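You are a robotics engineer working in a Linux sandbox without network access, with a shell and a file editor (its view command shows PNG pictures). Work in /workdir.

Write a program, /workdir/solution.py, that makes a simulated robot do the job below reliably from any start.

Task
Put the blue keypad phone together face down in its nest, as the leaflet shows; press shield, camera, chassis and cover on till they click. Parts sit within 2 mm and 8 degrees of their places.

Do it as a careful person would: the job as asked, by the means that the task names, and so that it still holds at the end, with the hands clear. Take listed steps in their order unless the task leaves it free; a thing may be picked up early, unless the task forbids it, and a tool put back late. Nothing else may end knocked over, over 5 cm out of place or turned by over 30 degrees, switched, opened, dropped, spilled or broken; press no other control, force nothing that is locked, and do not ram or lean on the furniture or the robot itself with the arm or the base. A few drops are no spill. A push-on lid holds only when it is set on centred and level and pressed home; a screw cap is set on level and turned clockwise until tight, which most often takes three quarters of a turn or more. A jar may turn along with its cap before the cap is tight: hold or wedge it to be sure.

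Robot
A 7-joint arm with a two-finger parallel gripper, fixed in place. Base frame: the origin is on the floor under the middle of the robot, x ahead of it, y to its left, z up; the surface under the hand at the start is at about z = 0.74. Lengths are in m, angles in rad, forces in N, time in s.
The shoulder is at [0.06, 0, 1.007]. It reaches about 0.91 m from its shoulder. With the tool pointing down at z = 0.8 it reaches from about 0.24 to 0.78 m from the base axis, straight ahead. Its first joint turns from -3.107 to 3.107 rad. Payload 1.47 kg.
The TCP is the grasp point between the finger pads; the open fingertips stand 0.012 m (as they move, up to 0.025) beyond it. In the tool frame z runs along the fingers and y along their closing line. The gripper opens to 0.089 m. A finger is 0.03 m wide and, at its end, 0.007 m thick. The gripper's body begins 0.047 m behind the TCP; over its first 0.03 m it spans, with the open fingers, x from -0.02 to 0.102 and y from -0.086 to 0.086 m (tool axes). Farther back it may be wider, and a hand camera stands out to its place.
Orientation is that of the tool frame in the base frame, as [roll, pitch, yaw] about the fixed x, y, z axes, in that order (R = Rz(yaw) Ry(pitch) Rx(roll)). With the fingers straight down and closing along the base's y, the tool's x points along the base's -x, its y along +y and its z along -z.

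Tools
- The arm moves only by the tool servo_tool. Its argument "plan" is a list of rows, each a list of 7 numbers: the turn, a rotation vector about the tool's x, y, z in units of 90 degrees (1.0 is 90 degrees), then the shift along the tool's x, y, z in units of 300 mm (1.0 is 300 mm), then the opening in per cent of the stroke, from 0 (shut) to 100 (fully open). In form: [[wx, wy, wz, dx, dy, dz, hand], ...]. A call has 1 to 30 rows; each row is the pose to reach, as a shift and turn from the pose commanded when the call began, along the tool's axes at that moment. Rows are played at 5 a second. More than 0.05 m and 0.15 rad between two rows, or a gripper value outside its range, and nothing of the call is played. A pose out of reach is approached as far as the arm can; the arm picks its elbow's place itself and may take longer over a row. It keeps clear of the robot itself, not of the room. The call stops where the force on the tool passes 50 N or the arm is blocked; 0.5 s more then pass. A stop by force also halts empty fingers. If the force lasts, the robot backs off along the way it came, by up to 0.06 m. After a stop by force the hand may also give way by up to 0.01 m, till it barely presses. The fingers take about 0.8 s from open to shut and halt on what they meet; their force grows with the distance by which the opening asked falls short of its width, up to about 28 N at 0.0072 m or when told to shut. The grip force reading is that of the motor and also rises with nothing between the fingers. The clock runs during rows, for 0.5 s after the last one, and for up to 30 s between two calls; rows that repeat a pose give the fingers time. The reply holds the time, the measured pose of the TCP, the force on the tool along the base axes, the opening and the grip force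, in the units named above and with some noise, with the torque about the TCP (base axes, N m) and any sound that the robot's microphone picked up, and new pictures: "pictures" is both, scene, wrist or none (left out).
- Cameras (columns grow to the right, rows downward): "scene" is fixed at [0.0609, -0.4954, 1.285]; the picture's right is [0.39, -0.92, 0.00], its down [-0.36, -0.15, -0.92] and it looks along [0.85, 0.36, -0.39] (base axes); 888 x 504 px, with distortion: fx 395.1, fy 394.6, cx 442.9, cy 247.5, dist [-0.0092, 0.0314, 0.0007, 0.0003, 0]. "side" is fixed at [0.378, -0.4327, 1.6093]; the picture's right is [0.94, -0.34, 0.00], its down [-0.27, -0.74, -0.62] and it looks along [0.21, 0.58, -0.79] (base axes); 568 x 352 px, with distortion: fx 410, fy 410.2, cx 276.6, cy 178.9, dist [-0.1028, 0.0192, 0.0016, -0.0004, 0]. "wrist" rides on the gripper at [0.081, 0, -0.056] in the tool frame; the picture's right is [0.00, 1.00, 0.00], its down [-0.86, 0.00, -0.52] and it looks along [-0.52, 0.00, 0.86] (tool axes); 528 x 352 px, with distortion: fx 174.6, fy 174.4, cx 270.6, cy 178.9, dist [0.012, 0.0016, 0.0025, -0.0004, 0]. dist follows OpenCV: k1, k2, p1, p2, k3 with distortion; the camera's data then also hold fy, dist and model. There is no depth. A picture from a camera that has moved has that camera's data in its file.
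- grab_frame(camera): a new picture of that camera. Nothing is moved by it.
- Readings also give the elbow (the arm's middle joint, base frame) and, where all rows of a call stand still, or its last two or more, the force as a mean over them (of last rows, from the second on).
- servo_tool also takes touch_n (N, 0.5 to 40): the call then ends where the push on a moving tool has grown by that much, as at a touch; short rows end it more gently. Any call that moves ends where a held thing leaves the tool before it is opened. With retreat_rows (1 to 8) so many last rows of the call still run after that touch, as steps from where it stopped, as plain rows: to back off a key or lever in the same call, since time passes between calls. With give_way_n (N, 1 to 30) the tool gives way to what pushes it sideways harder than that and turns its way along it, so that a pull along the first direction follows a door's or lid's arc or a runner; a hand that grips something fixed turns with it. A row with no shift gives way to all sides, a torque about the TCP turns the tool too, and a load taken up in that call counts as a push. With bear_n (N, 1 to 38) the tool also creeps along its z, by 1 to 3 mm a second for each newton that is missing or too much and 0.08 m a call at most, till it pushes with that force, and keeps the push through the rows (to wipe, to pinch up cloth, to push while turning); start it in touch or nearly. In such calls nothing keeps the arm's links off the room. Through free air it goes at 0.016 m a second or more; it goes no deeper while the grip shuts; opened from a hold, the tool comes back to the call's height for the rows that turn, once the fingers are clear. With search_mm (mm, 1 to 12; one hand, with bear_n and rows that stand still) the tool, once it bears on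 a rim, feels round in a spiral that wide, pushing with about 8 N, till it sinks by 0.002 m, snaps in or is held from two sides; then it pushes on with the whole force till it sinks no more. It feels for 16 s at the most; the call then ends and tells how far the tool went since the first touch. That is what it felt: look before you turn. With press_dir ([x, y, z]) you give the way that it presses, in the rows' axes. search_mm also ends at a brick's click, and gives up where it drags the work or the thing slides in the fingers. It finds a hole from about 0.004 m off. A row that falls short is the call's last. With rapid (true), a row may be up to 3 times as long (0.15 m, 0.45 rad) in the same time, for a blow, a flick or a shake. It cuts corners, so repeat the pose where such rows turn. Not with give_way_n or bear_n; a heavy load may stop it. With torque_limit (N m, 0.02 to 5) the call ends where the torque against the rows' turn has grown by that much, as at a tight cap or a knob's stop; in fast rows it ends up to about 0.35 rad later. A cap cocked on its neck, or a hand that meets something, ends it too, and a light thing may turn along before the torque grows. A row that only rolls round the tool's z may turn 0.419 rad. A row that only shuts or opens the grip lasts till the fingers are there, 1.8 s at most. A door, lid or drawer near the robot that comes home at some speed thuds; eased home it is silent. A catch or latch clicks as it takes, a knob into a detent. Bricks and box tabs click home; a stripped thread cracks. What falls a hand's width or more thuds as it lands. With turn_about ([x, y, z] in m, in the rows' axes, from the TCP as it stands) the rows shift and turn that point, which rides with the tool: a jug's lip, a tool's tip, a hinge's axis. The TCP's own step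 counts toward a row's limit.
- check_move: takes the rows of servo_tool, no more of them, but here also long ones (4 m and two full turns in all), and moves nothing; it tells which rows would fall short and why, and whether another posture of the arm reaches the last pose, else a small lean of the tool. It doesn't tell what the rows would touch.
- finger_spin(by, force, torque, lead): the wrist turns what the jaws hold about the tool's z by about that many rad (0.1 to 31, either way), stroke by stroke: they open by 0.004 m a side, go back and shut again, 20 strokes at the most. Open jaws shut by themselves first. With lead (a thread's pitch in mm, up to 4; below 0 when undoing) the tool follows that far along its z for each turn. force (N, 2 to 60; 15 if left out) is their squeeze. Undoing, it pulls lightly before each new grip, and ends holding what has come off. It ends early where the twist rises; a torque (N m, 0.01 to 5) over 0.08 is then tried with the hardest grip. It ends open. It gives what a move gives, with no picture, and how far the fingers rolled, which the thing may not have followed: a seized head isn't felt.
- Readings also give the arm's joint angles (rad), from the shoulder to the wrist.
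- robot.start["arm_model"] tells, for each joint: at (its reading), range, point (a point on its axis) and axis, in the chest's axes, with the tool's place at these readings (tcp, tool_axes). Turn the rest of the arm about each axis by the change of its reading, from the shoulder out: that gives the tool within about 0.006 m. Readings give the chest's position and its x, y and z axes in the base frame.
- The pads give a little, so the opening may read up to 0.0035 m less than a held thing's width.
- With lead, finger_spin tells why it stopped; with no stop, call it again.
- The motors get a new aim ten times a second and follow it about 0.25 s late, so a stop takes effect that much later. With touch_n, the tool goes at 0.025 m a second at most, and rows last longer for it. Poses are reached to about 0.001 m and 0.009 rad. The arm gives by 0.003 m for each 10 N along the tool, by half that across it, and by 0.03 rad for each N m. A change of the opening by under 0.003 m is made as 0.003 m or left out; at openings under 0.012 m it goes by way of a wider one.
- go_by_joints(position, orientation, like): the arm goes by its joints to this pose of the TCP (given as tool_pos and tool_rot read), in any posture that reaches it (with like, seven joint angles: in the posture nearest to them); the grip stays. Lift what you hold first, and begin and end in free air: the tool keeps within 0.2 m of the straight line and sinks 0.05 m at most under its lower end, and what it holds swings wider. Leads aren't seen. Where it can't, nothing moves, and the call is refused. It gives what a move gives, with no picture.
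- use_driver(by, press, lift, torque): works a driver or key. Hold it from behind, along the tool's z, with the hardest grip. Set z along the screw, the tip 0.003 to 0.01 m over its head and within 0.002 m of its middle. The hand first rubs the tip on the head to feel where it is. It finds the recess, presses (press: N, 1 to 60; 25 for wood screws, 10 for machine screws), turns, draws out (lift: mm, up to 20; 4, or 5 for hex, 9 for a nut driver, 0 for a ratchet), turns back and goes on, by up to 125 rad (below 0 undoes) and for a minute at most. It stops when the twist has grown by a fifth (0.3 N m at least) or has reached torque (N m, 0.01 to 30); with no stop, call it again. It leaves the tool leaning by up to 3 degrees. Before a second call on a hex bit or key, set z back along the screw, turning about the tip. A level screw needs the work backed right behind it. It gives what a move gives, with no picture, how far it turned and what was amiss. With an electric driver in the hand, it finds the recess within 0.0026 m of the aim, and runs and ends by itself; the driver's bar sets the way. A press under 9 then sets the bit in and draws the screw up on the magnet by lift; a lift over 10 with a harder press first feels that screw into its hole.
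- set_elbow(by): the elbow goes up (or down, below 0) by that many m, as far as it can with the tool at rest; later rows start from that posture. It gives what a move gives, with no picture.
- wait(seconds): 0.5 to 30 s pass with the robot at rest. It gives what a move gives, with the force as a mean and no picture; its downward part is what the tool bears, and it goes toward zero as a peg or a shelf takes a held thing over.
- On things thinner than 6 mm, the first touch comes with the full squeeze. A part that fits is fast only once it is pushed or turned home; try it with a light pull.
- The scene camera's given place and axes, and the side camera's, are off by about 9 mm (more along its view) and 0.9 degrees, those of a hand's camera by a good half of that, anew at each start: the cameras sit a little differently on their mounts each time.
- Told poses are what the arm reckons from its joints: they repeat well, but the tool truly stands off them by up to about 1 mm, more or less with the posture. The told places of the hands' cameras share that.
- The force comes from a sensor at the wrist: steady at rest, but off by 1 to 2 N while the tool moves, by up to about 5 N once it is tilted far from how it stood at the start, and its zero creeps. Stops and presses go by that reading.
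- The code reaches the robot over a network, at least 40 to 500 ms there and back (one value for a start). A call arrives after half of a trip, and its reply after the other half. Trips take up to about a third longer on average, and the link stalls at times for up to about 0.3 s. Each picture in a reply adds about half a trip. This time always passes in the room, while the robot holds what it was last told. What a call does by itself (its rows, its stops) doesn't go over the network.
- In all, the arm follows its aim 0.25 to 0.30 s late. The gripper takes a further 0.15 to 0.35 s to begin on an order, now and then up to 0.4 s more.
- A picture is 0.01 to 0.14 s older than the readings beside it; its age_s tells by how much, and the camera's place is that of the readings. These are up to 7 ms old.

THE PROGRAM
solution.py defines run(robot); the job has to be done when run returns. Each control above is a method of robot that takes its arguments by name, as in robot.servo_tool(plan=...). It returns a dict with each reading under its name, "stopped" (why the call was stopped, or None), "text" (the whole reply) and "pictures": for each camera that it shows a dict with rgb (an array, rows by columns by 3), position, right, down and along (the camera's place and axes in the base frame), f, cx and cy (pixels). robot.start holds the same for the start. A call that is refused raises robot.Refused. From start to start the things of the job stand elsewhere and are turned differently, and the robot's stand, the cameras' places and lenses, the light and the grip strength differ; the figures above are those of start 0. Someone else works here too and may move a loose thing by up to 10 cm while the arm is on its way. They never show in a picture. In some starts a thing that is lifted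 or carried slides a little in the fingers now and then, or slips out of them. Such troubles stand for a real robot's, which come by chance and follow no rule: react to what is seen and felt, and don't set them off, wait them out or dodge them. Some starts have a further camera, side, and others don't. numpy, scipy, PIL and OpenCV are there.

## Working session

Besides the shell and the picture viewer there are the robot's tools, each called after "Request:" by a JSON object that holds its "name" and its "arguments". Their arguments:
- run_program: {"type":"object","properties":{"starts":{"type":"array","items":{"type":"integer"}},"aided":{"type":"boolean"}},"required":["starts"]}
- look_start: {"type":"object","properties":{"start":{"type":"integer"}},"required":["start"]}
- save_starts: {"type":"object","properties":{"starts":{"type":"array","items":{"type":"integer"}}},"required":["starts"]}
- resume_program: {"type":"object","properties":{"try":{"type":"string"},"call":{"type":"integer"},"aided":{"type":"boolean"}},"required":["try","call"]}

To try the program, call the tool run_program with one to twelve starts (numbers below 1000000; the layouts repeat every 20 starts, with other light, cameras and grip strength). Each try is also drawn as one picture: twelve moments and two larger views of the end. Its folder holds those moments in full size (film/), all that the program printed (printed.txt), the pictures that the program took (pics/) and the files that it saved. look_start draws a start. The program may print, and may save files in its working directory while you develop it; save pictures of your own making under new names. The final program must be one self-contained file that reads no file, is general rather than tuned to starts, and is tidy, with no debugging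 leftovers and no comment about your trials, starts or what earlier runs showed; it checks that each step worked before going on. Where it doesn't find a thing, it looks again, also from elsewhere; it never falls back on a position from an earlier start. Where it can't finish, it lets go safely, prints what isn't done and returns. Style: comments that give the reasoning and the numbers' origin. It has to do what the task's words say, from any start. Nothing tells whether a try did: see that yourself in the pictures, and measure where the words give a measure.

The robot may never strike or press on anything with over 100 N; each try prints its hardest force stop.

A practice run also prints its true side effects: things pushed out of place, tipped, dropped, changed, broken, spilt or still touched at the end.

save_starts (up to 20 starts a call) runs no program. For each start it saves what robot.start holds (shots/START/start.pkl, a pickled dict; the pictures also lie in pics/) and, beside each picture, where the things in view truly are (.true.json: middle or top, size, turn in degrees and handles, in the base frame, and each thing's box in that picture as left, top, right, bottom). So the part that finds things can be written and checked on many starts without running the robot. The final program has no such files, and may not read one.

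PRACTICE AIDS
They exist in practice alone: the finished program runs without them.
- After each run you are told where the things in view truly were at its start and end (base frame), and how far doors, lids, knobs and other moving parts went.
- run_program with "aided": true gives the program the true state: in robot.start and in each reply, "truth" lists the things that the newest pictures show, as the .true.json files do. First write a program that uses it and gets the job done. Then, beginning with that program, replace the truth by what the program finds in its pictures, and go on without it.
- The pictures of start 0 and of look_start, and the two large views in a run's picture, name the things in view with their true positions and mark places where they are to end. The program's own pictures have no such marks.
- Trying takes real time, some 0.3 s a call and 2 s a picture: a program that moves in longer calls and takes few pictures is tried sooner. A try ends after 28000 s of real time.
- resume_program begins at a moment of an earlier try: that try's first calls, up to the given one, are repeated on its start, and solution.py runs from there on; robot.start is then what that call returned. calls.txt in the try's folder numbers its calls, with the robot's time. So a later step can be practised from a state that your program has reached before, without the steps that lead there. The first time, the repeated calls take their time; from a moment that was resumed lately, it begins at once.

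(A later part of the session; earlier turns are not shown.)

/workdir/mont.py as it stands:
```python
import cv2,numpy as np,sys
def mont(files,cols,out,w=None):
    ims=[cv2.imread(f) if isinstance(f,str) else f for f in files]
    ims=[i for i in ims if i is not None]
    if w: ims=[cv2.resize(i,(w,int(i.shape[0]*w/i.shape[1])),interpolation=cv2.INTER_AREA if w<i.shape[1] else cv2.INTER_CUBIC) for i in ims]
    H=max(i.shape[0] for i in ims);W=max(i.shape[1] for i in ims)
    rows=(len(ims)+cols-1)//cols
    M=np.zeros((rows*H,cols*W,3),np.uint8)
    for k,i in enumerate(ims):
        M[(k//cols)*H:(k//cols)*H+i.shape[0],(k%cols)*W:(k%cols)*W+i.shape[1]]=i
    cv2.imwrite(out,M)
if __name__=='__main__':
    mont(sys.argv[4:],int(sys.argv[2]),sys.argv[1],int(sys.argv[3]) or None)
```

View /workdir/v/scenes.png

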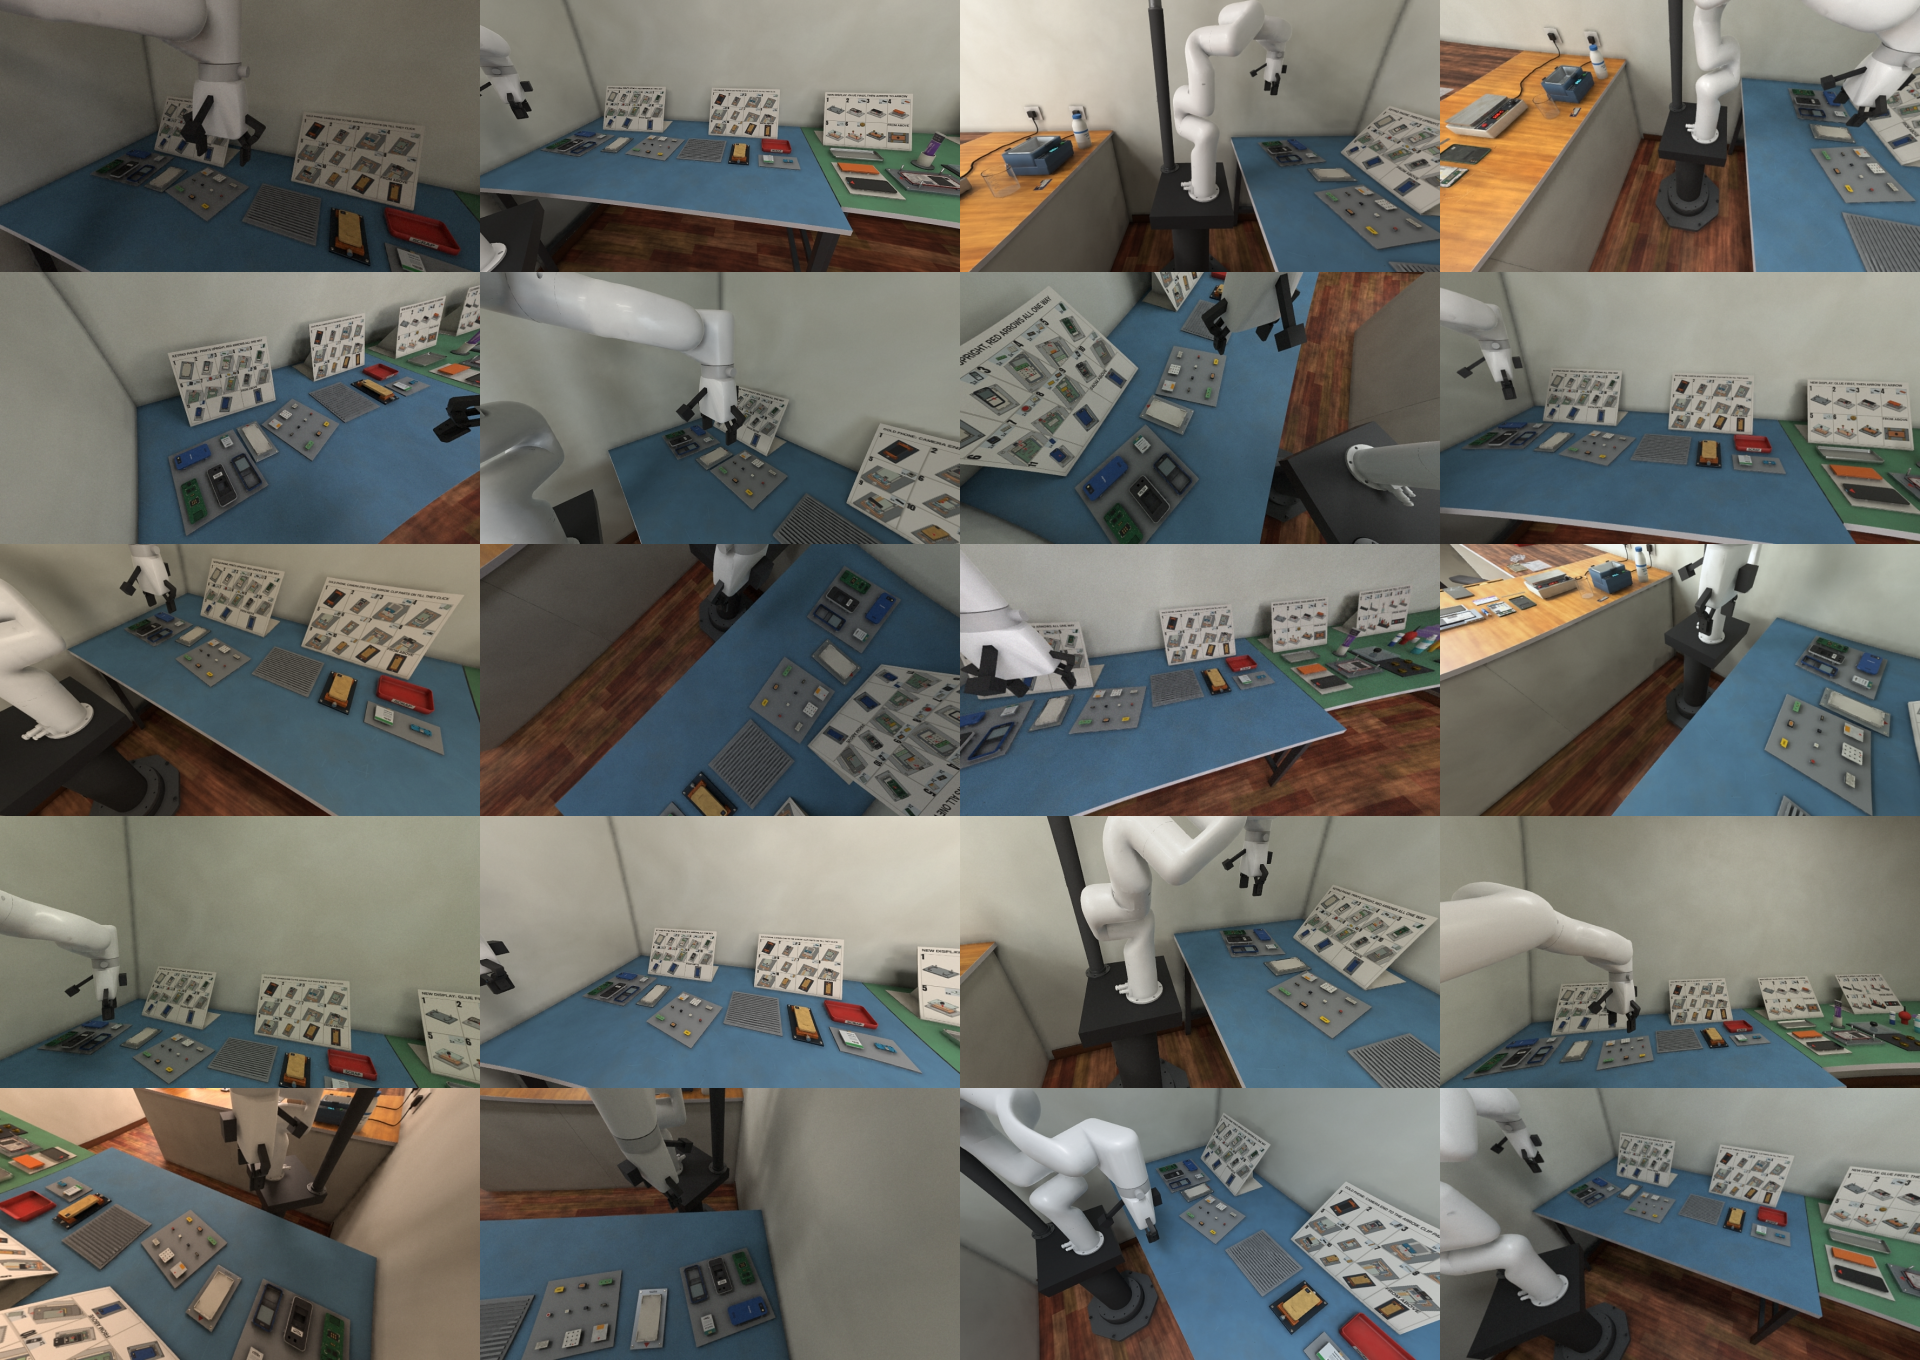

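```bash
cd /workdir; cat > survey2.py <<'E'
import json,glob,pickle,numpy as np
def R(a): a=np.radians(a);return np.array([[np.cos(a),-np.sin(a)],[np.sin(a),np.cos(a)]])
def truth(s):
    T={}
    for f in glob.glob(f'shots/{s}/pics/*.true.json'):
        for t in json.load(open(f))['things']: T[t['name']]=t
    return T
if __name__=='__main__':
  for s in range(20):
    T=truth(s)
    a=T['white number pad'];b=T['rear chassis']
    o=np.array(a['centre'][:2]);o2=np.array(b['centre'][:2])
    f=lambda n,o,y:(np.round((R(-y)@(np.array(T[n]['centre'][:2])-o))*1000).astype(int).tolist(),round(T[n]['yaw']-y)) if n in T else None
    print(s,o,a['yaw'],o2,b['yaw'],'maxr %.3f'%max(np.hypot(*t['centre'][:2]) for t in T.values()))
    if s in(1,2,9,12,15,19):
      print('   ',[(n.split()[-1],f(n,o,a['yaw'])) for n in ['module rest','black earpiece','coin motor','green menu pad','ringer speaker','small screen module','square camera','steel board shield','white torch module','yellow sim card']])
      print('   ',[(n.split()[-1],f(n,o2,b['yaw'])) for n in ['housing rest','blue front shell','long green board','blue battery cover','small grey battery']])
E
python3 survey2.py
```

```text
0 [ 0.716 -0.116] -106.0 [0.607 0.3  ] -86.0 maxr 0.819
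1 [0.716 0.377] -52.0 [0.275 0.613] -52.0 maxr 0.826
    [('rest', None), ('earpiece', ([-74, -77], 0)), ('motor', ([84, -77], 0)), ('pad', ([-71, -150], 0)), ('speaker', ([3, -150], 0)), ('module', ([-76, 1], 0)), ('camera', ([-21, -77], 0)), ('shield', ([77, -1], 0)), ('module', ([32, -77], 0)), ('card', ([75, -150], 0))]
    [('rest', ([0, 55], 0)), ('shell', ([88, 1], 0)), ('board', ([-88, 0], 0)), ('cover', ([-51, 133], 90)), ('battery', ([79, 134], 0))]
2 [ 0.707 -0.095] -78.0 [0.486 0.308] -81.0 maxr 0.743
    [('rest', None), ('earpiece', ([-73, -76], 0)), ('motor', ([85, -77], 0)), ('pad', ([-71, -150], 0)), ('speaker', ([4, -150], 0)), ('module', ([-76, 1], 0)), ('camera', ([-20, -76], 0)), ('shield', ([77, 0], 0)), ('module', ([33, -76], 0)), ('card', ([76, -150], 0))]
    [('rest', ([1, 55], 0)), ('shell', ([88, 0], 0)), ('board', ([-88, 1], 0)), ('cover', ([-49, 133], 90)), ('battery', ([81, 133], 0))]
3 [ 0.729 -0.087] -77.0 [0.583 0.308] -90.0 maxr 0.801
4 [0.581 0.466] -26.0 [0.217 0.614] -42.0 maxr 0.793
5 [ 0.753 -0.127] -90.0 [0.575 0.27 ] -96.0 maxr 0.779
6 [0.614 0.436] -36.0 [0.227 0.642] -65.0 maxr 0.812
7 [0.731 0.337] -56.0 [0.342 0.604] -38.0 maxr 0.834
8 [ 0.615 -0.21 ] -102.0 [0.552 0.217] -95.0 maxr 0.735
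9 [ 0.683 -0.311] -82.0 [0.492 0.095] -83.0 maxr 0.794
    [('rest', None), ('earpiece', ([-73, -77], 0)), ('motor', ([85, -78], 0)), ('pad', ([-71, -150], 0)), ('speaker', ([4, -150], 0)), ('module', ([-75, 0], 0)), ('camera', ([-20, -77], 0)), ('shield', ([78, -1], 0)), ('module', ([33, -77], 0)), ('card', ([77, -150], 0))]
    [('rest', None), ('shell', ([89, 0], 0)), ('board', ([-88, 0], 0)), ('cover', ([-50, 133], 90)), ('battery', ([80, 133], 0))]
10 [ 0.668 -0.287] -100.0 [0.537 0.154] -83.0 maxr 0.749
11 [ 0.651 -0.228] -87.0 [0.514 0.173] -94.0 maxr 0.723
12 [0.595 0.397] -63.0 [0.163 0.649] -37.0 maxr 0.811
    [('rest', ([5, -72], 0)), ('earpiece', ([-73, -77], 0)), ('motor', None), ('pad', ([-69, -150], 0)), ('speaker', ([6, -150], 0)), ('module', ([-76, -1], 0)), ('camera', None), ('shield', ([76, 0], 0)), ('module', ([33, -76], 0)), ('card', ([78, -150], 0))]
    [('rest', None), ('shell', ([88, 0], 0)), ('board', ([-88, 2], 0)), ('cover', ([-48, 134], 90)), ('battery', ([81, 133], 0))]
13 [ 0.629 -0.233] -105.0 [0.605 0.218] -92.0 maxr 0.785
14 [ 0.686 -0.174] -74.0 [0.535 0.238] -100.0 maxr 0.750
15 [0.704 0.313] -39.0 [0.341 0.605] -42.0 maxr 0.836
    [('rest', ([4, -72], 0)), ('earpiece', ([-73, -76], 0)), ('motor', None), ('pad', ([-70, -150], 0)), ('speaker', ([4, -150], 0)), ('module', ([-75, 0], 0)), ('camera', None), ('shield', ([77, 0], 0)), ('module', None), ('card', ([76, -151], 0))]
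    [('rest', None), ('shell', ([88, 0], 0)), ('board', ([-88, 1], 0)), ('cover', ([-49, 134], 90)), ('battery', ([81, 132], 0))]
16 [0.597 0.351] -59.0 [0.24 0.65] -40.0 maxr 0.835
17 [0.707 0.327] -39.0 [0.28  0.528] -30.0 maxr 0.816
18 [ 0.681 -0.125] -75.0 [0.59  0.237] -93.0 maxr 0.777
19 [0.621 0.41 ] -45.0 [0.222 0.623] -61.0 maxr 0.796
    [('rest', None), ('earpiece', ([-73, -77], 0)), ('motor', ([85, -76], 0)), ('pad', ([-69, -150], 0)), ('speaker', ([6, -150], 0)), ('module', ([-75, 0], 0)), ('camera', ([-21, -77], 0)), ('shield', ([77, 1], 0)), ('module', ([33, -77], 0)), ('card', ([77, -149], 0))]
    [('rest', ([0, 55], 0)), ('shell', ([87, 1], 0)), ('board', ([-88, 0], 0)), ('cover', ([-51, 132], 90)), ('battery', ([79, 134], 0))]
```

```bash
cd /workdir; python3 -c "
import cv2
im=cv2.imread('shots/6/pics/000_scene.png')[20:400,0:340]
cv2.imwrite('v/a.png',cv2.resize(im,None,fx=3.5,fy=3.5,interpolation=cv2.INTER_CUBIC))
"; python3 mont.py v/sides.png 4 480 $(for i in $(seq 0 19); do echo shots/$i/pics/000_side.png; done)
```

```text
(no output)
```

View /workdir/v/a.png

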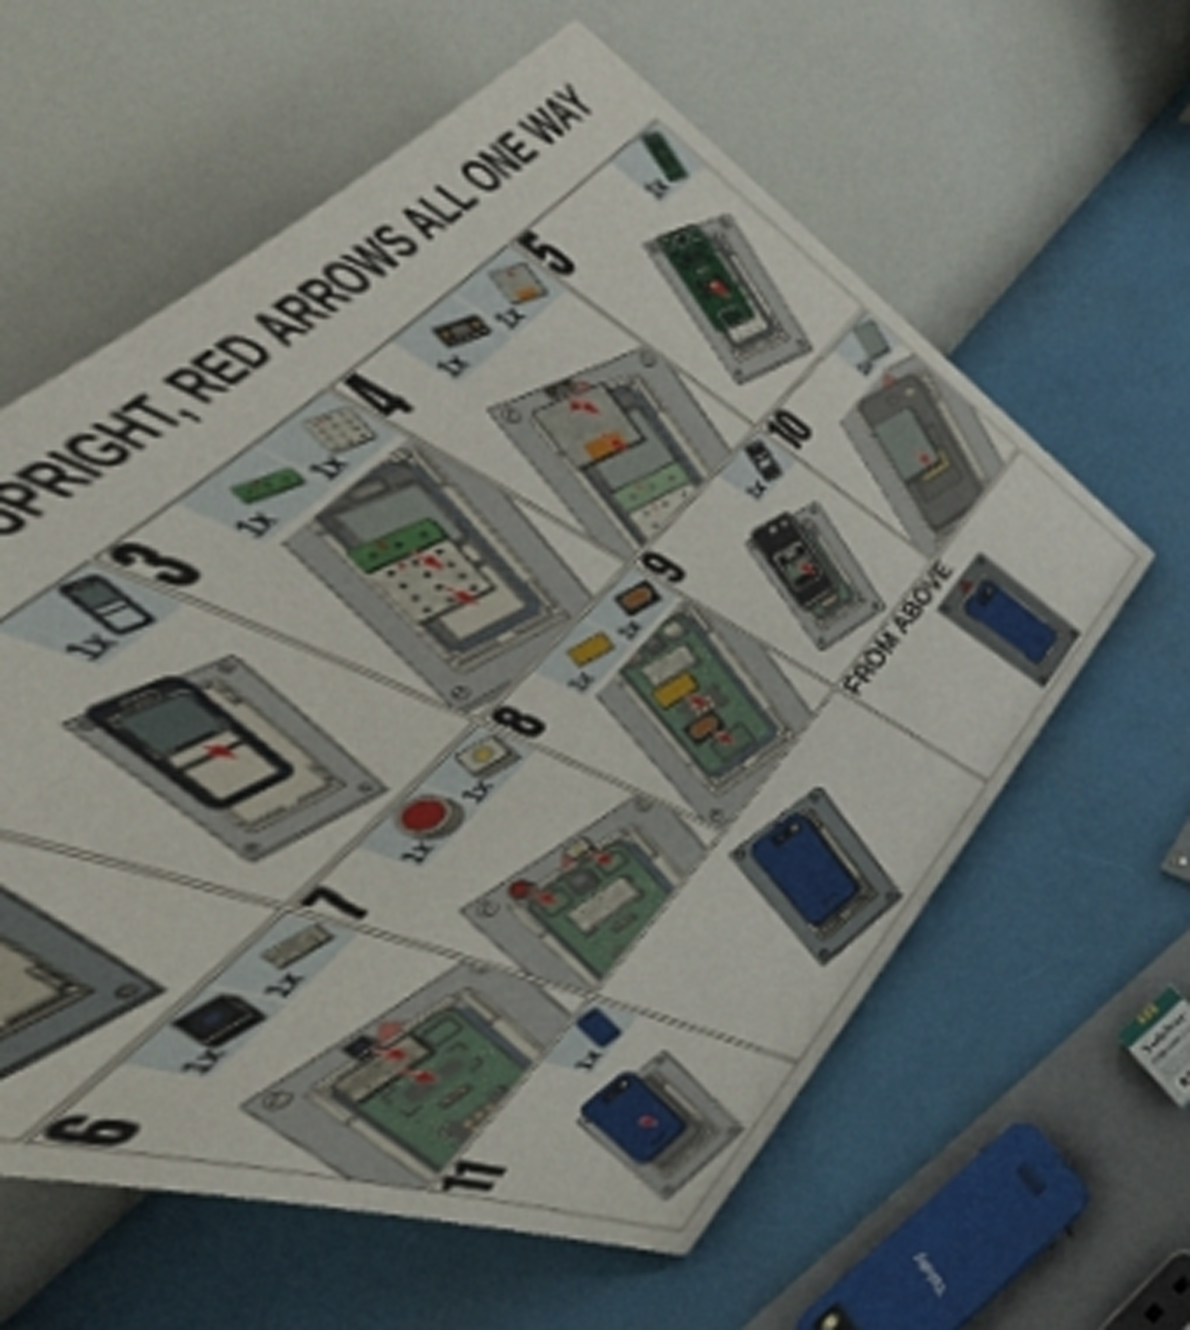

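```bash
cd /workdir; cat > lib0.py <<'E'
import numpy as np, cv2, pickle, json, time
from scipy.spatial.transform import Rotation as Rot

def rotm(rpy): return Rot.from_euler('xyz', rpy).as_matrix()
def down(yaw, pitch=0.0, roll=0.0):
    """yaw: heading in which the wrist camera looks; pitch: fingers lean forward."""
    return (Rot.from_euler('z', yaw) * Rot.from_euler('y', -pitch) * Rot.from_euler('x', roll)).as_matrix() @ np.diag([-1., 1, -1])
class Arm:
    def __init__(s, robot):
        s.r = robot; s.take(robot.start); s.hand = 100.; s.shots = []
    def take(s, o):
        s.o = o; s.p = np.array(o['tool_pos'], float); s.R = rotm(o['tool_rot']); return o
    def rows(s, p, R, hand, step=0.04, astep=0.13):
        d = s.R.T @ (np.array(p) - s.p); w = Rot.from_matrix(s.R.T @ R).as_rotvec()
        n = int(max(1, np.ceil(np.linalg.norm(d) / step), np.ceil(np.linalg.norm(w) / astep)))
        return [list(w * k / n / (np.pi / 2)) + list(d * k / n / 0.3) + [hand] for k in range(1, n + 1)]
    def go(s, p, R=None, hand=None, pictures=None, step=0.04, hold=1, **kw):
        R = s.R if R is None else R
        if hand is not None: s.hand = hand
        while True:
            rows = s.rows(p, R, s.hand, step)
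            if len(rows) + hold <= 30: break
            s.take(s.r.servo_tool(plan=rows[:25]))
        rows += [rows[-1]] * hold
        if pictures: kw['pictures'] = pictures
        return s.take(s.r.servo_tool(plan=[[float(x) for x in r] for r in rows], **kw))
    def shot(s, tag, cam='wrist'):
        o = s.r.grab_frame(camera=cam)
        s.shots.append(dict(tag=tag, pic=o['pictures'][cam], p=s.p, R=s.R, truth=o.get('truth'), opening=s.o['opening']))
        return o
    def dump(s):
        pickle.dump(s.shots, open('shots.pkl', 'wb'))
E
cat lib0.py > solution.py; cat >> solution.py <<'E'

def run(robot):
    a = Arm(robot)
    print([k for k in robot.start], [t['name'] for t in robot.start.get('truth', [])])
    for tag,p,yaw,pit in [('over',(0.50,0.0,1.0),0,0),('over2',(0.58,0.0,0.92),0,0),('over3',(0.58,0.0,0.92),0,-0.3),
                          ('nest',(0.58,0.0,0.82),0,0),('mod',(0.55,-0.2,0.85),-0.2,0),('hous',(0.60,0.22,0.87),0,0),('leaf',(0.62,0.0,0.95),0,0.4)]:
        o=a.go(p,down(yaw,pit)); print(o['text'])
        o=a.shot(tag); print(o['text'], o.keys()); print(o.get('truth'))
    a.dump()
E
```

```text
(no output)
```

Request:
{"name": "run_program", "arguments": {"starts": [8], "aided": true}}

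```text
start 8: the program ran to its end; ended at 14 s after 14 calls; force stops 0; side effects: none; picture: runs/003_start8/film.png
truly, at the start (base frame, m): blue front shell middle [0.545, 0.129, 0.756], turned -95.0 degrees; white number pad middle [0.615, -0.21, 0.755], turned -102.0 degrees; green menu pad middle [0.483, -0.11, 0.755], turned -102.0 degrees; long green board middle [0.559, 0.305, 0.754], turned -95.0 degrees; small screen module middle [0.631, -0.137, 0.754], turned -102.0 degrees; black earpiece middle [0.555, -0.123, 0.754], turned -102.0 degrees; white torch module middle [0.533, -0.226, 0.755], turned -102.0 degrees; coin motor middle [0.522, -0.277, 0.755], turned -102.0 degrees; ringer speaker middle [0.468, -0.184, 0.755], turned -102.0 degrees; yellow sim card middle [0.453, -0.254, 0.753], turned -102.0 degrees; small grey battery middle [0.678, 0.127, 0.756], turned -95.0 degrees; steel board shield middle [0.599, -0.286, 0.755], turned -102.0 degrees; square camera middle [0.544, -0.175, 0.755], turned -102.0 degrees; rear chassis middle [0.552, 0.217, 0.757], turned -95.0 degrees; blue battery cover middle [0.689, 0.256, 0.756], turned -5.0 degrees; module rest middle [0.544, -0.2, 0.746], turned -102.0 degrees
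truly, at the end (base frame, m): blue front shell middle [0.545, 0.129, 0.756], turned -95.0 degrees; white number pad middle [0.615, -0.21, 0.755], turned -102.0 degrees; green menu pad middle [0.483, -0.11, 0.755], turned -102.0 degrees; long green board middle [0.559, 0.305, 0.754], turned -95.0 degrees; small screen module middle [0.631, -0.137, 0.754], turned -102.0 degrees; black earpiece middle [0.555, -0.123, 0.754], turned -102.0 degrees; white torch module middle [0.533, -0.226, 0.755], turned -102.0 degrees; coin motor middle [0.522, -0.277, 0.755], turned -102.0 degrees; ringer speaker middle [0.468, -0.184, 0.755], turned -102.0 degrees; yellow sim card middle [0.453, -0.254, 0.753], turned -102.0 degrees; small grey battery middle [0.678, 0.127, 0.756], turned -95.0 degrees; steel board shield middle [0.599, -0.286, 0.755], turned -102.0 degrees; square camera middle [0.544, -0.175, 0.755], turned -102.0 degrees; rear chassis middle [0.552, 0.217, 0.757], turned -95.0 degrees; blue battery cover middle [0.689, 0.256, 0.756], turned -5.0 degrees; module rest middle [0.544, -0.2, 0.746], turned -102.0 degrees
es: [[1.0, 0.0, 0.0], [0.0, 1.0, 0.0], [0.0, 0.0, 1.0]]
taken dict_keys(['stopped', 'text', 'taken', 'truth', 'pictures'])
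[{'name': 'blue front shell', 'centre': [0.545, 0.129, 0.756], 'size': [0.054, 0.12, 0.006], 'yaw': -95.0, 'tilt': 0, 'foot_top_z': [0.753, 0.759]}, {'name': 'white number pad', 'centre': [0.615, -0.21, 0.755], 'size': [0.042, 0.039, 0.004], 'yaw': -102.0, 'tilt': 0, 'foot_top_z': [0.753, 0.757]}, {'name': 'green menu pad', 'centre': [0.483, -0.11, 0.755], 'size': [0.042, 0.015, 0.004], 'yaw': -102.0, 'tilt': 0, 'foot_top_z': [0.753, 0.757]}, {'name': 'long green board', 'centre': [0.559, 0.305, 0.754], 'size': [0.048, 0.114, 0.003], 'yaw': -95.0, 'tilt': 0, 'foot_top_z': [0.753, 0.756]}, {'name': 'small screen module', 'centre': [0.631, -0.137, 0.754], 'size': [0.041, 0.041, 0.003], 'yaw': -102.0, 'tilt': 0, 'foot_top_z': [0.753, 0.756]}, {'name': 'black earpiece', 'centre': [0.555, -0.123, 0.754], 'size': [0.016, 0.007, 0.003], 'yaw': -102.0, 'tilt': 0, 'foot_top_z': [0.753, 0.756]}, {'name': 'white torch module', 'centre': [0.533, -0.226, 0.755], 'size': [0.01, 0.008, 0.005], 'yaw': -102.0, 'tilt': 0, 'foot_top_z': [0.753, 0.758]}, {'name': 'coin motor', 'centre': [0.522, -0.277, 0.755], 'size': [0.01, 0.01, 0.004], 'yaw': -102.0, 'tilt': 0, 'foot_top_z': [0.753, 0.757]}, {'name': 'ringer speaker', 'centre': [0.468, -0.184, 0.755], 'size': [0.022, 0.015, 0.004], 'yaw': -102.0, 'tilt': 0, 'foot_top_z': [0.753, 0.757]}, {'name': 'yellow sim card', 'centre': [0.453, -0.254, 0.753], 'size': [0.025, 0.015, 0.001], 'yaw': -102.0, 'tilt': 0, 'foot_top_z': [0.753, 0.754]}, {'name': 'small grey battery', 'centre': [0.678, 0.127, 0.756], 'size': [0.034, 0.05, 0.005], 'yaw': -95.0, 'tilt': 0, 'foot_top_z': [0.753, 0.758]}, {'name': 'steel board shield', 'centre': [0.599, -0.286, 0.755], 'size': [0.03, 0.016, 0.003], 'yaw': -102.0, 'tilt': 0, 'foot_top_z': [0.753, 0.756]}, {'name':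 'square camera', 'centre': [0.544, -0.175, 0.755], 'size': [0.009, 0.009, 0.005], 'yaw': -102.0, 'tilt': 0, 'foot_top_z': [0.753, 0.758]}, {'name': 'rear chassis', 'centre': [0.552, 0.217, 0.757], 'size': [0.054, 0.12, 0.008], 'yaw': -95.0, 'tilt': 0, 'foot_top_z': [0.753, 0.761]}, {'name': 'blue battery cover', 'centre': [0.689, 0.256, 0.756], 'size': [0.054, 0.12, 0.006], 'yaw': -5.0, 'tilt': 0, 'foot_top_z': [0.753, 0.759]}, {'name': 'module rest', 'centre': [0.544, -0.2, 0.746], 'size': [0.24, 0.23, 0.013], 'yaw': -102.0, 'tilt': 0, 'foot_top_z': [0.74, 0.753]}]
```

```bash
cd /workdir; ls -R runs/003_start8 | head -60; cat runs/003_start8/calls.txt | cut -c1-250; grep -v "^\[{" runs/003_start8/printed.txt | head -40; python3 mont.py v/a.png 2 1056 runs/003_start8/pics/*wrist.png
```

```text
runs/003_start8:
calls.txt
film
film.png
pics
printed.txt
shots.pkl
solution.py

runs/003_start8/film:
00_0s.png
01_0s.png
02_6s.png
03_6s.png
04_6s.png
05_6s.png
06_11s.png
07_11s.png
08_11s.png
09_11s.png
10_14s.png
11_14s.png

runs/003_start8/pics:
000_scene.json
000_scene.png
000_side.json
000_side.png
000_wrist.json
000_wrist.png
002_wrist.json
002_wrist.png
004_wrist.json
004_wrist.png
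006_wrist.json
006_wrist.png
009_wrist.json
009_wrist.png
011_wrist.json
011_wrist.png
014_wrist.json
014_wrist.png
016_wrist.json
016_wrist.png
1 1.4 s servo_tool
2 1.5 s grab_frame
3 2.9 s servo_tool
4 3.0 s grab_frame
5 4.4 s servo_tool
6 4.5 s grab_frame
7 6.0 s servo_tool
8 6.0 s grab_frame
9 8.1 s servo_tool
10 8.1 s grab_frame
11 11.3 s servo_tool
12 11.4 s grab_frame
13 13.6 s servo_tool
14 13.7 s grab_frame
['stopped', 'text', 'time', 'tool_pos', 'tool_rot', 'contact_force', 'moment', 'opening', 'grip_force', 'joint angles', 'elbow', 'chest position', 'chest axes', 'truth', 'pictures', 'arm_model'] ['blue front shell', 'white number pad', 'green menu pad', 'long green board', 'small screen module', 'black earpiece', 'white torch module', 'coin motor', 'ringer speaker', 'yellow sim card', 'small grey battery', 'steel board shield', 'square camera', 'rear chassis', 'blue battery cover', 'module rest']
time: 1.4
tool_pos: [0.5005, 0.0005, 1.0002]
tool_rot: [-3.14, 0.0, -3.14]
contact_force: [0.0, -0.1, 0.0]
moment: [0.01, 0.0, 0.0]
opening: 0.0888
grip_force: 0.1
joint angles: [-1.677, -0.89, 1.23, 2.007, 0.822, 1.539, 2.489]
elbow: [0.1321, 0.21, 1.205]
joints allow a turn about the tool's z of: [0.698, -6.109]
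chest position: [0.0, 0.0001, 1.0071]
chest axes: [[1.0, 0.0, 0.0], [0.0, 1.0, 0.0], [0.0, 0.0, 1.0]]
taken dict_keys(['stopped', 'text', 'taken', 'truth', 'pictures'])
time: 2.9
tool_pos: [0.5796, -0.0, 0.9195]
tool_rot: [-3.142, -0.001, -3.14]
contact_force: [-0.1, -0.1, -0.2]
moment: [0.02, -0.01, 0.0]
opening: 0.0888
grip_force: 0.1
joint angles: [-1.977, -0.944, 1.574, 1.848, 0.963, 1.408, 2.508]
elbow: [0.2021, 0.1969, 1.179]
joints allow a turn about the tool's z of: [0.698, -6.109]
chest position: [0.0, 0.0001, 1.0071]
chest axes: [[1.0, 0.0, 0.0], [0.0, 1.0, 0.0], [0.0, 0.0, 1.0]]
taken dict_keys(['stopped', 'text', 'taken', 'truth', 'pictures'])
time: 4.4
tool_pos: [0.5802, -0.0007, 0.9206]
tool_rot: [3.14, -0.3, 3.135]
contact_force: [-0.1, 0.1, -0.1]
moment: [-0.02, -0.01, 0.0]
opening: 0.0888
grip_force: 0.1
joint angles: [-2.274, -0.986, 1.738, 1.475, 0.822, 1.745, 2.611]
elbow: [0.261, 0.156, 1.1613]
joints allow a turn about the tool's z of: [0.524, -6.109]
chest position: [0.0, 0.0001, 1.0071]
chest axes: [[1.0, 0.0, 0.0], [0.0, 1.0, 0.0], [0.0, 0.0, 1.0]]
taken dict_keys(['stopped', 'text', 'taken', 'truth', 'pictures'])
```

View /workdir/runs/003_start8/film.png

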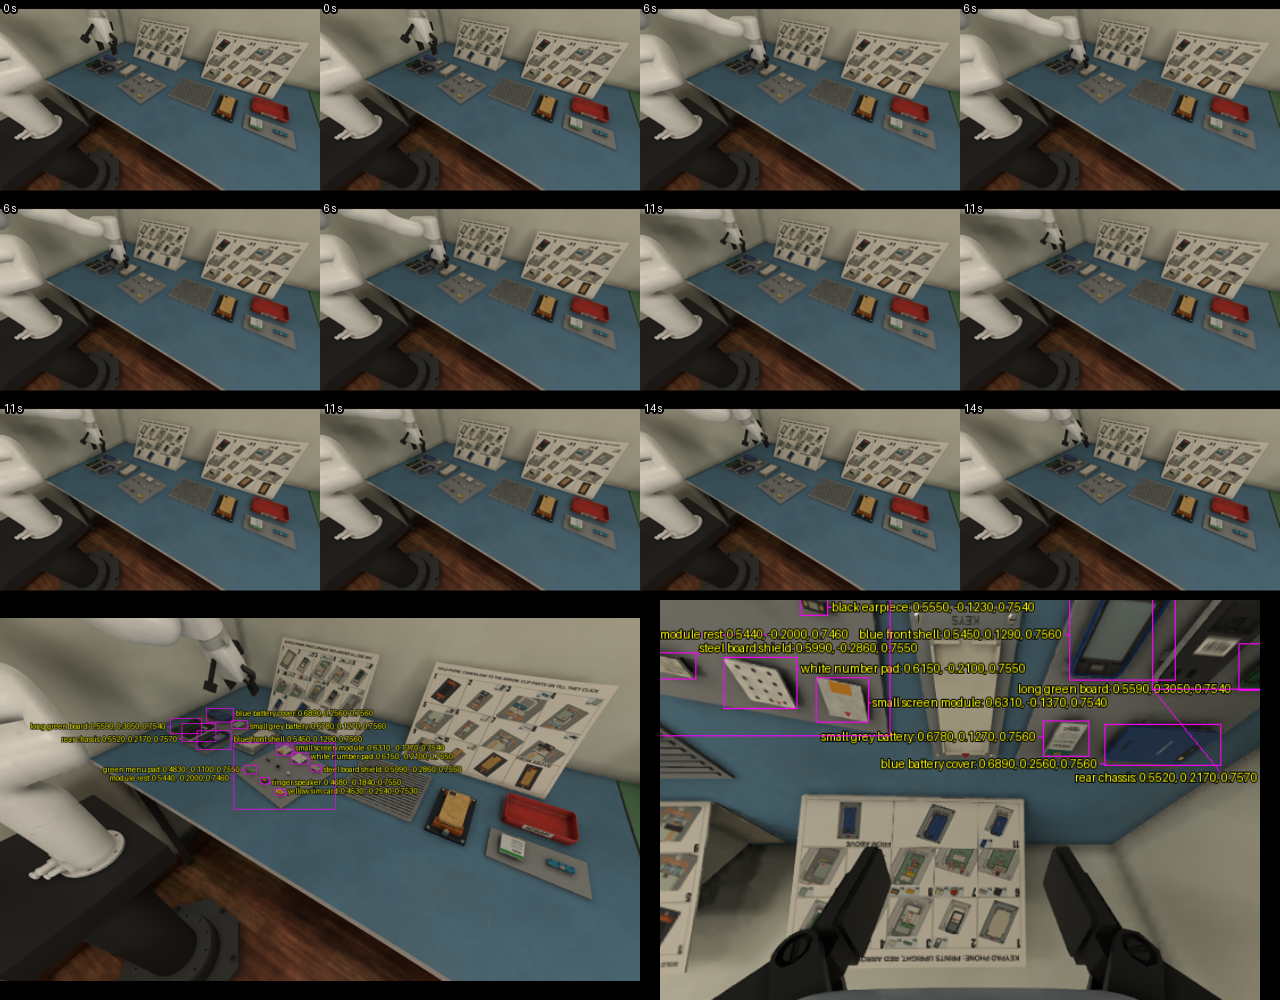

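```bash
cd /workdir; python3 - <<'E'
import cv2
from mont import mont
ims=[cv2.imread(f'runs/003_start8/pics/{n:03d}_wrist.png')[::-1,::-1] for n in (2,4,6,9,11,14)]
mont(ims,2,'v/a.png',1000)
E
```

```text
(no output)
```

View /workdir/v/a.png

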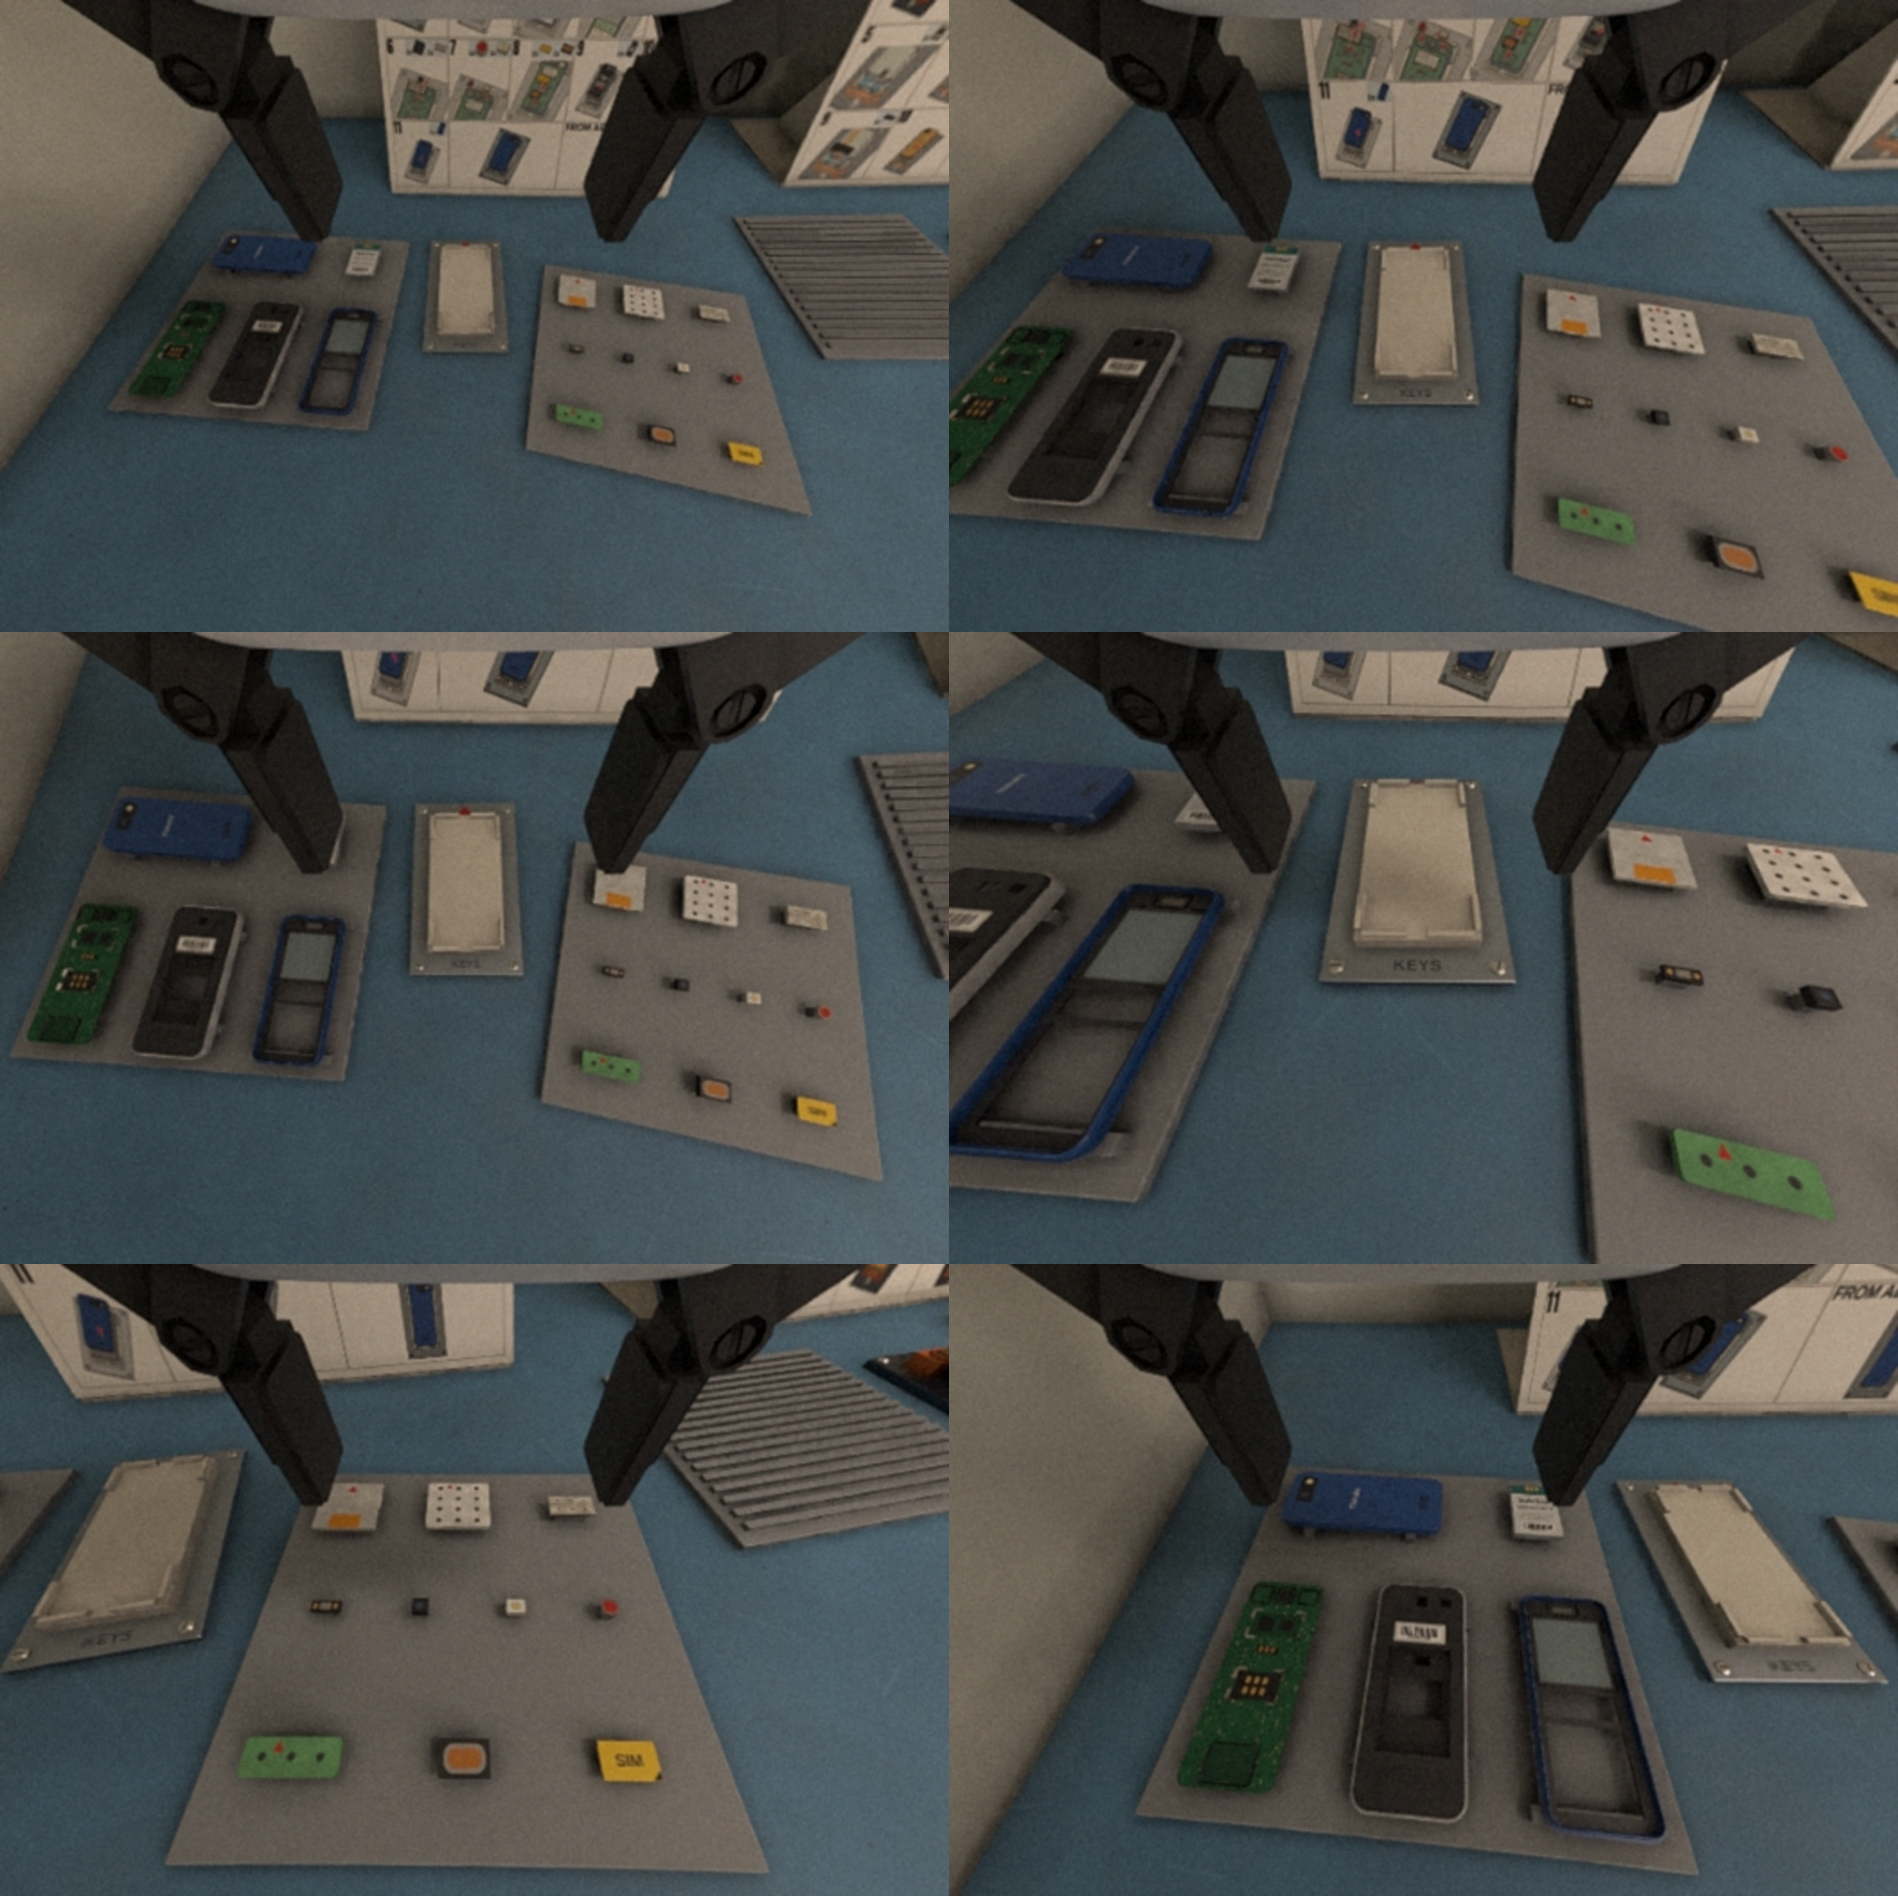

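```bash
cd /workdir; cat > geo.py <<'E'
import numpy as np, cv2, json, pickle
def load(png):
    c=json.load(open(png[:-4]+'.json')); c['rgb']=cv2.imread(png)[:,:,::-1].copy(); return c
def axes(c):
    A=np.array([c['right'],c['down'],c['along']],float); u,_,v=np.linalg.svd(A); return u@v
def K(c): return np.array([[c['f'],0,c['cx']],[0,c.get('fy',c['f']),c['cy']],[0,0,1.]])
def proj(c,P):
    P=np.asarray(P,float); q=(P-np.array(c['position']))@axes(c).T
    x=q[...,0]/q[...,2];y=q[...,1]/q[...,2];k1,k2,p1,p2,k3=c['dist'];r=x*x+y*y;g=1+r*(k1+r*(k2+r*k3))
    u=c['f']*(x*g+2*p1*x*y+p2*(r+2*x*x))+c['cx'];v=c['fy']*(y*g+p1*(r+2*y*y)+2*p2*x*y)+c['cy']
    bad=q[...,2]<=0.005
    return np.stack([np.where(bad,-1e4,u),np.where(bad,-1e4,v)],-1)
def ray(c,uv):
    n=cv2.undistortPoints(np.array(uv,float).reshape(-1,1,2),K(c),np.array(c['dist'],float)).reshape(-1,2)
    d=np.c_[n,np.ones(len(n))]@axes(c); return d/np.linalg.norm(d,axis=1,keepdims=True)
def onplane(c,uv,z):
    d=ray(c,uv);p=np.array(c['position']);return p+d*((z-p[2])/d[:,2:3])
def tri(obs):
    A=np.zeros((3,3));b=np.zeros(3)
    for c,uv in obs:
        d=ray(c,uv)[0];M=np.eye(3)-np.outer(d,d);A+=M;b+=M@np.array(c['position'])
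    return np.linalg.solve(A,b)
def ortho(c,o,ex,ey,w,h,res,interp=cv2.INTER_CUBIC):
    """picture of the plane o+u*ex+v*ey; u to the right, v up"""
    u=(np.arange(int(round(w/res)))+.5)*res-w/2;v=h/2-(np.arange(int(round(h/res)))+.5)*res
    P=np.array(o)+u[None,:,None]*np.array(ex)+v[:,None,None]*np.array(ey)
    m=proj(c,P).astype(np.float32);return cv2.remap(c['rgb'],m[...,0],m[...,1],interp)
def top(c,o,yaw,w,h,res):
    a=np.radians(yaw);return ortho(c,o,[np.cos(a),np.sin(a),0],[-np.sin(a),np.cos(a),0],w,h,res)
E
python3 - <<'E'
import cv2
from mont import mont
mont([cv2.imread('runs/003_start8/pics/016_wrist.png'),cv2.imread('runs/003_start8/pics/002_wrist.png')],1,'v/a.png',1584)
E
```

```text
(no output)
```

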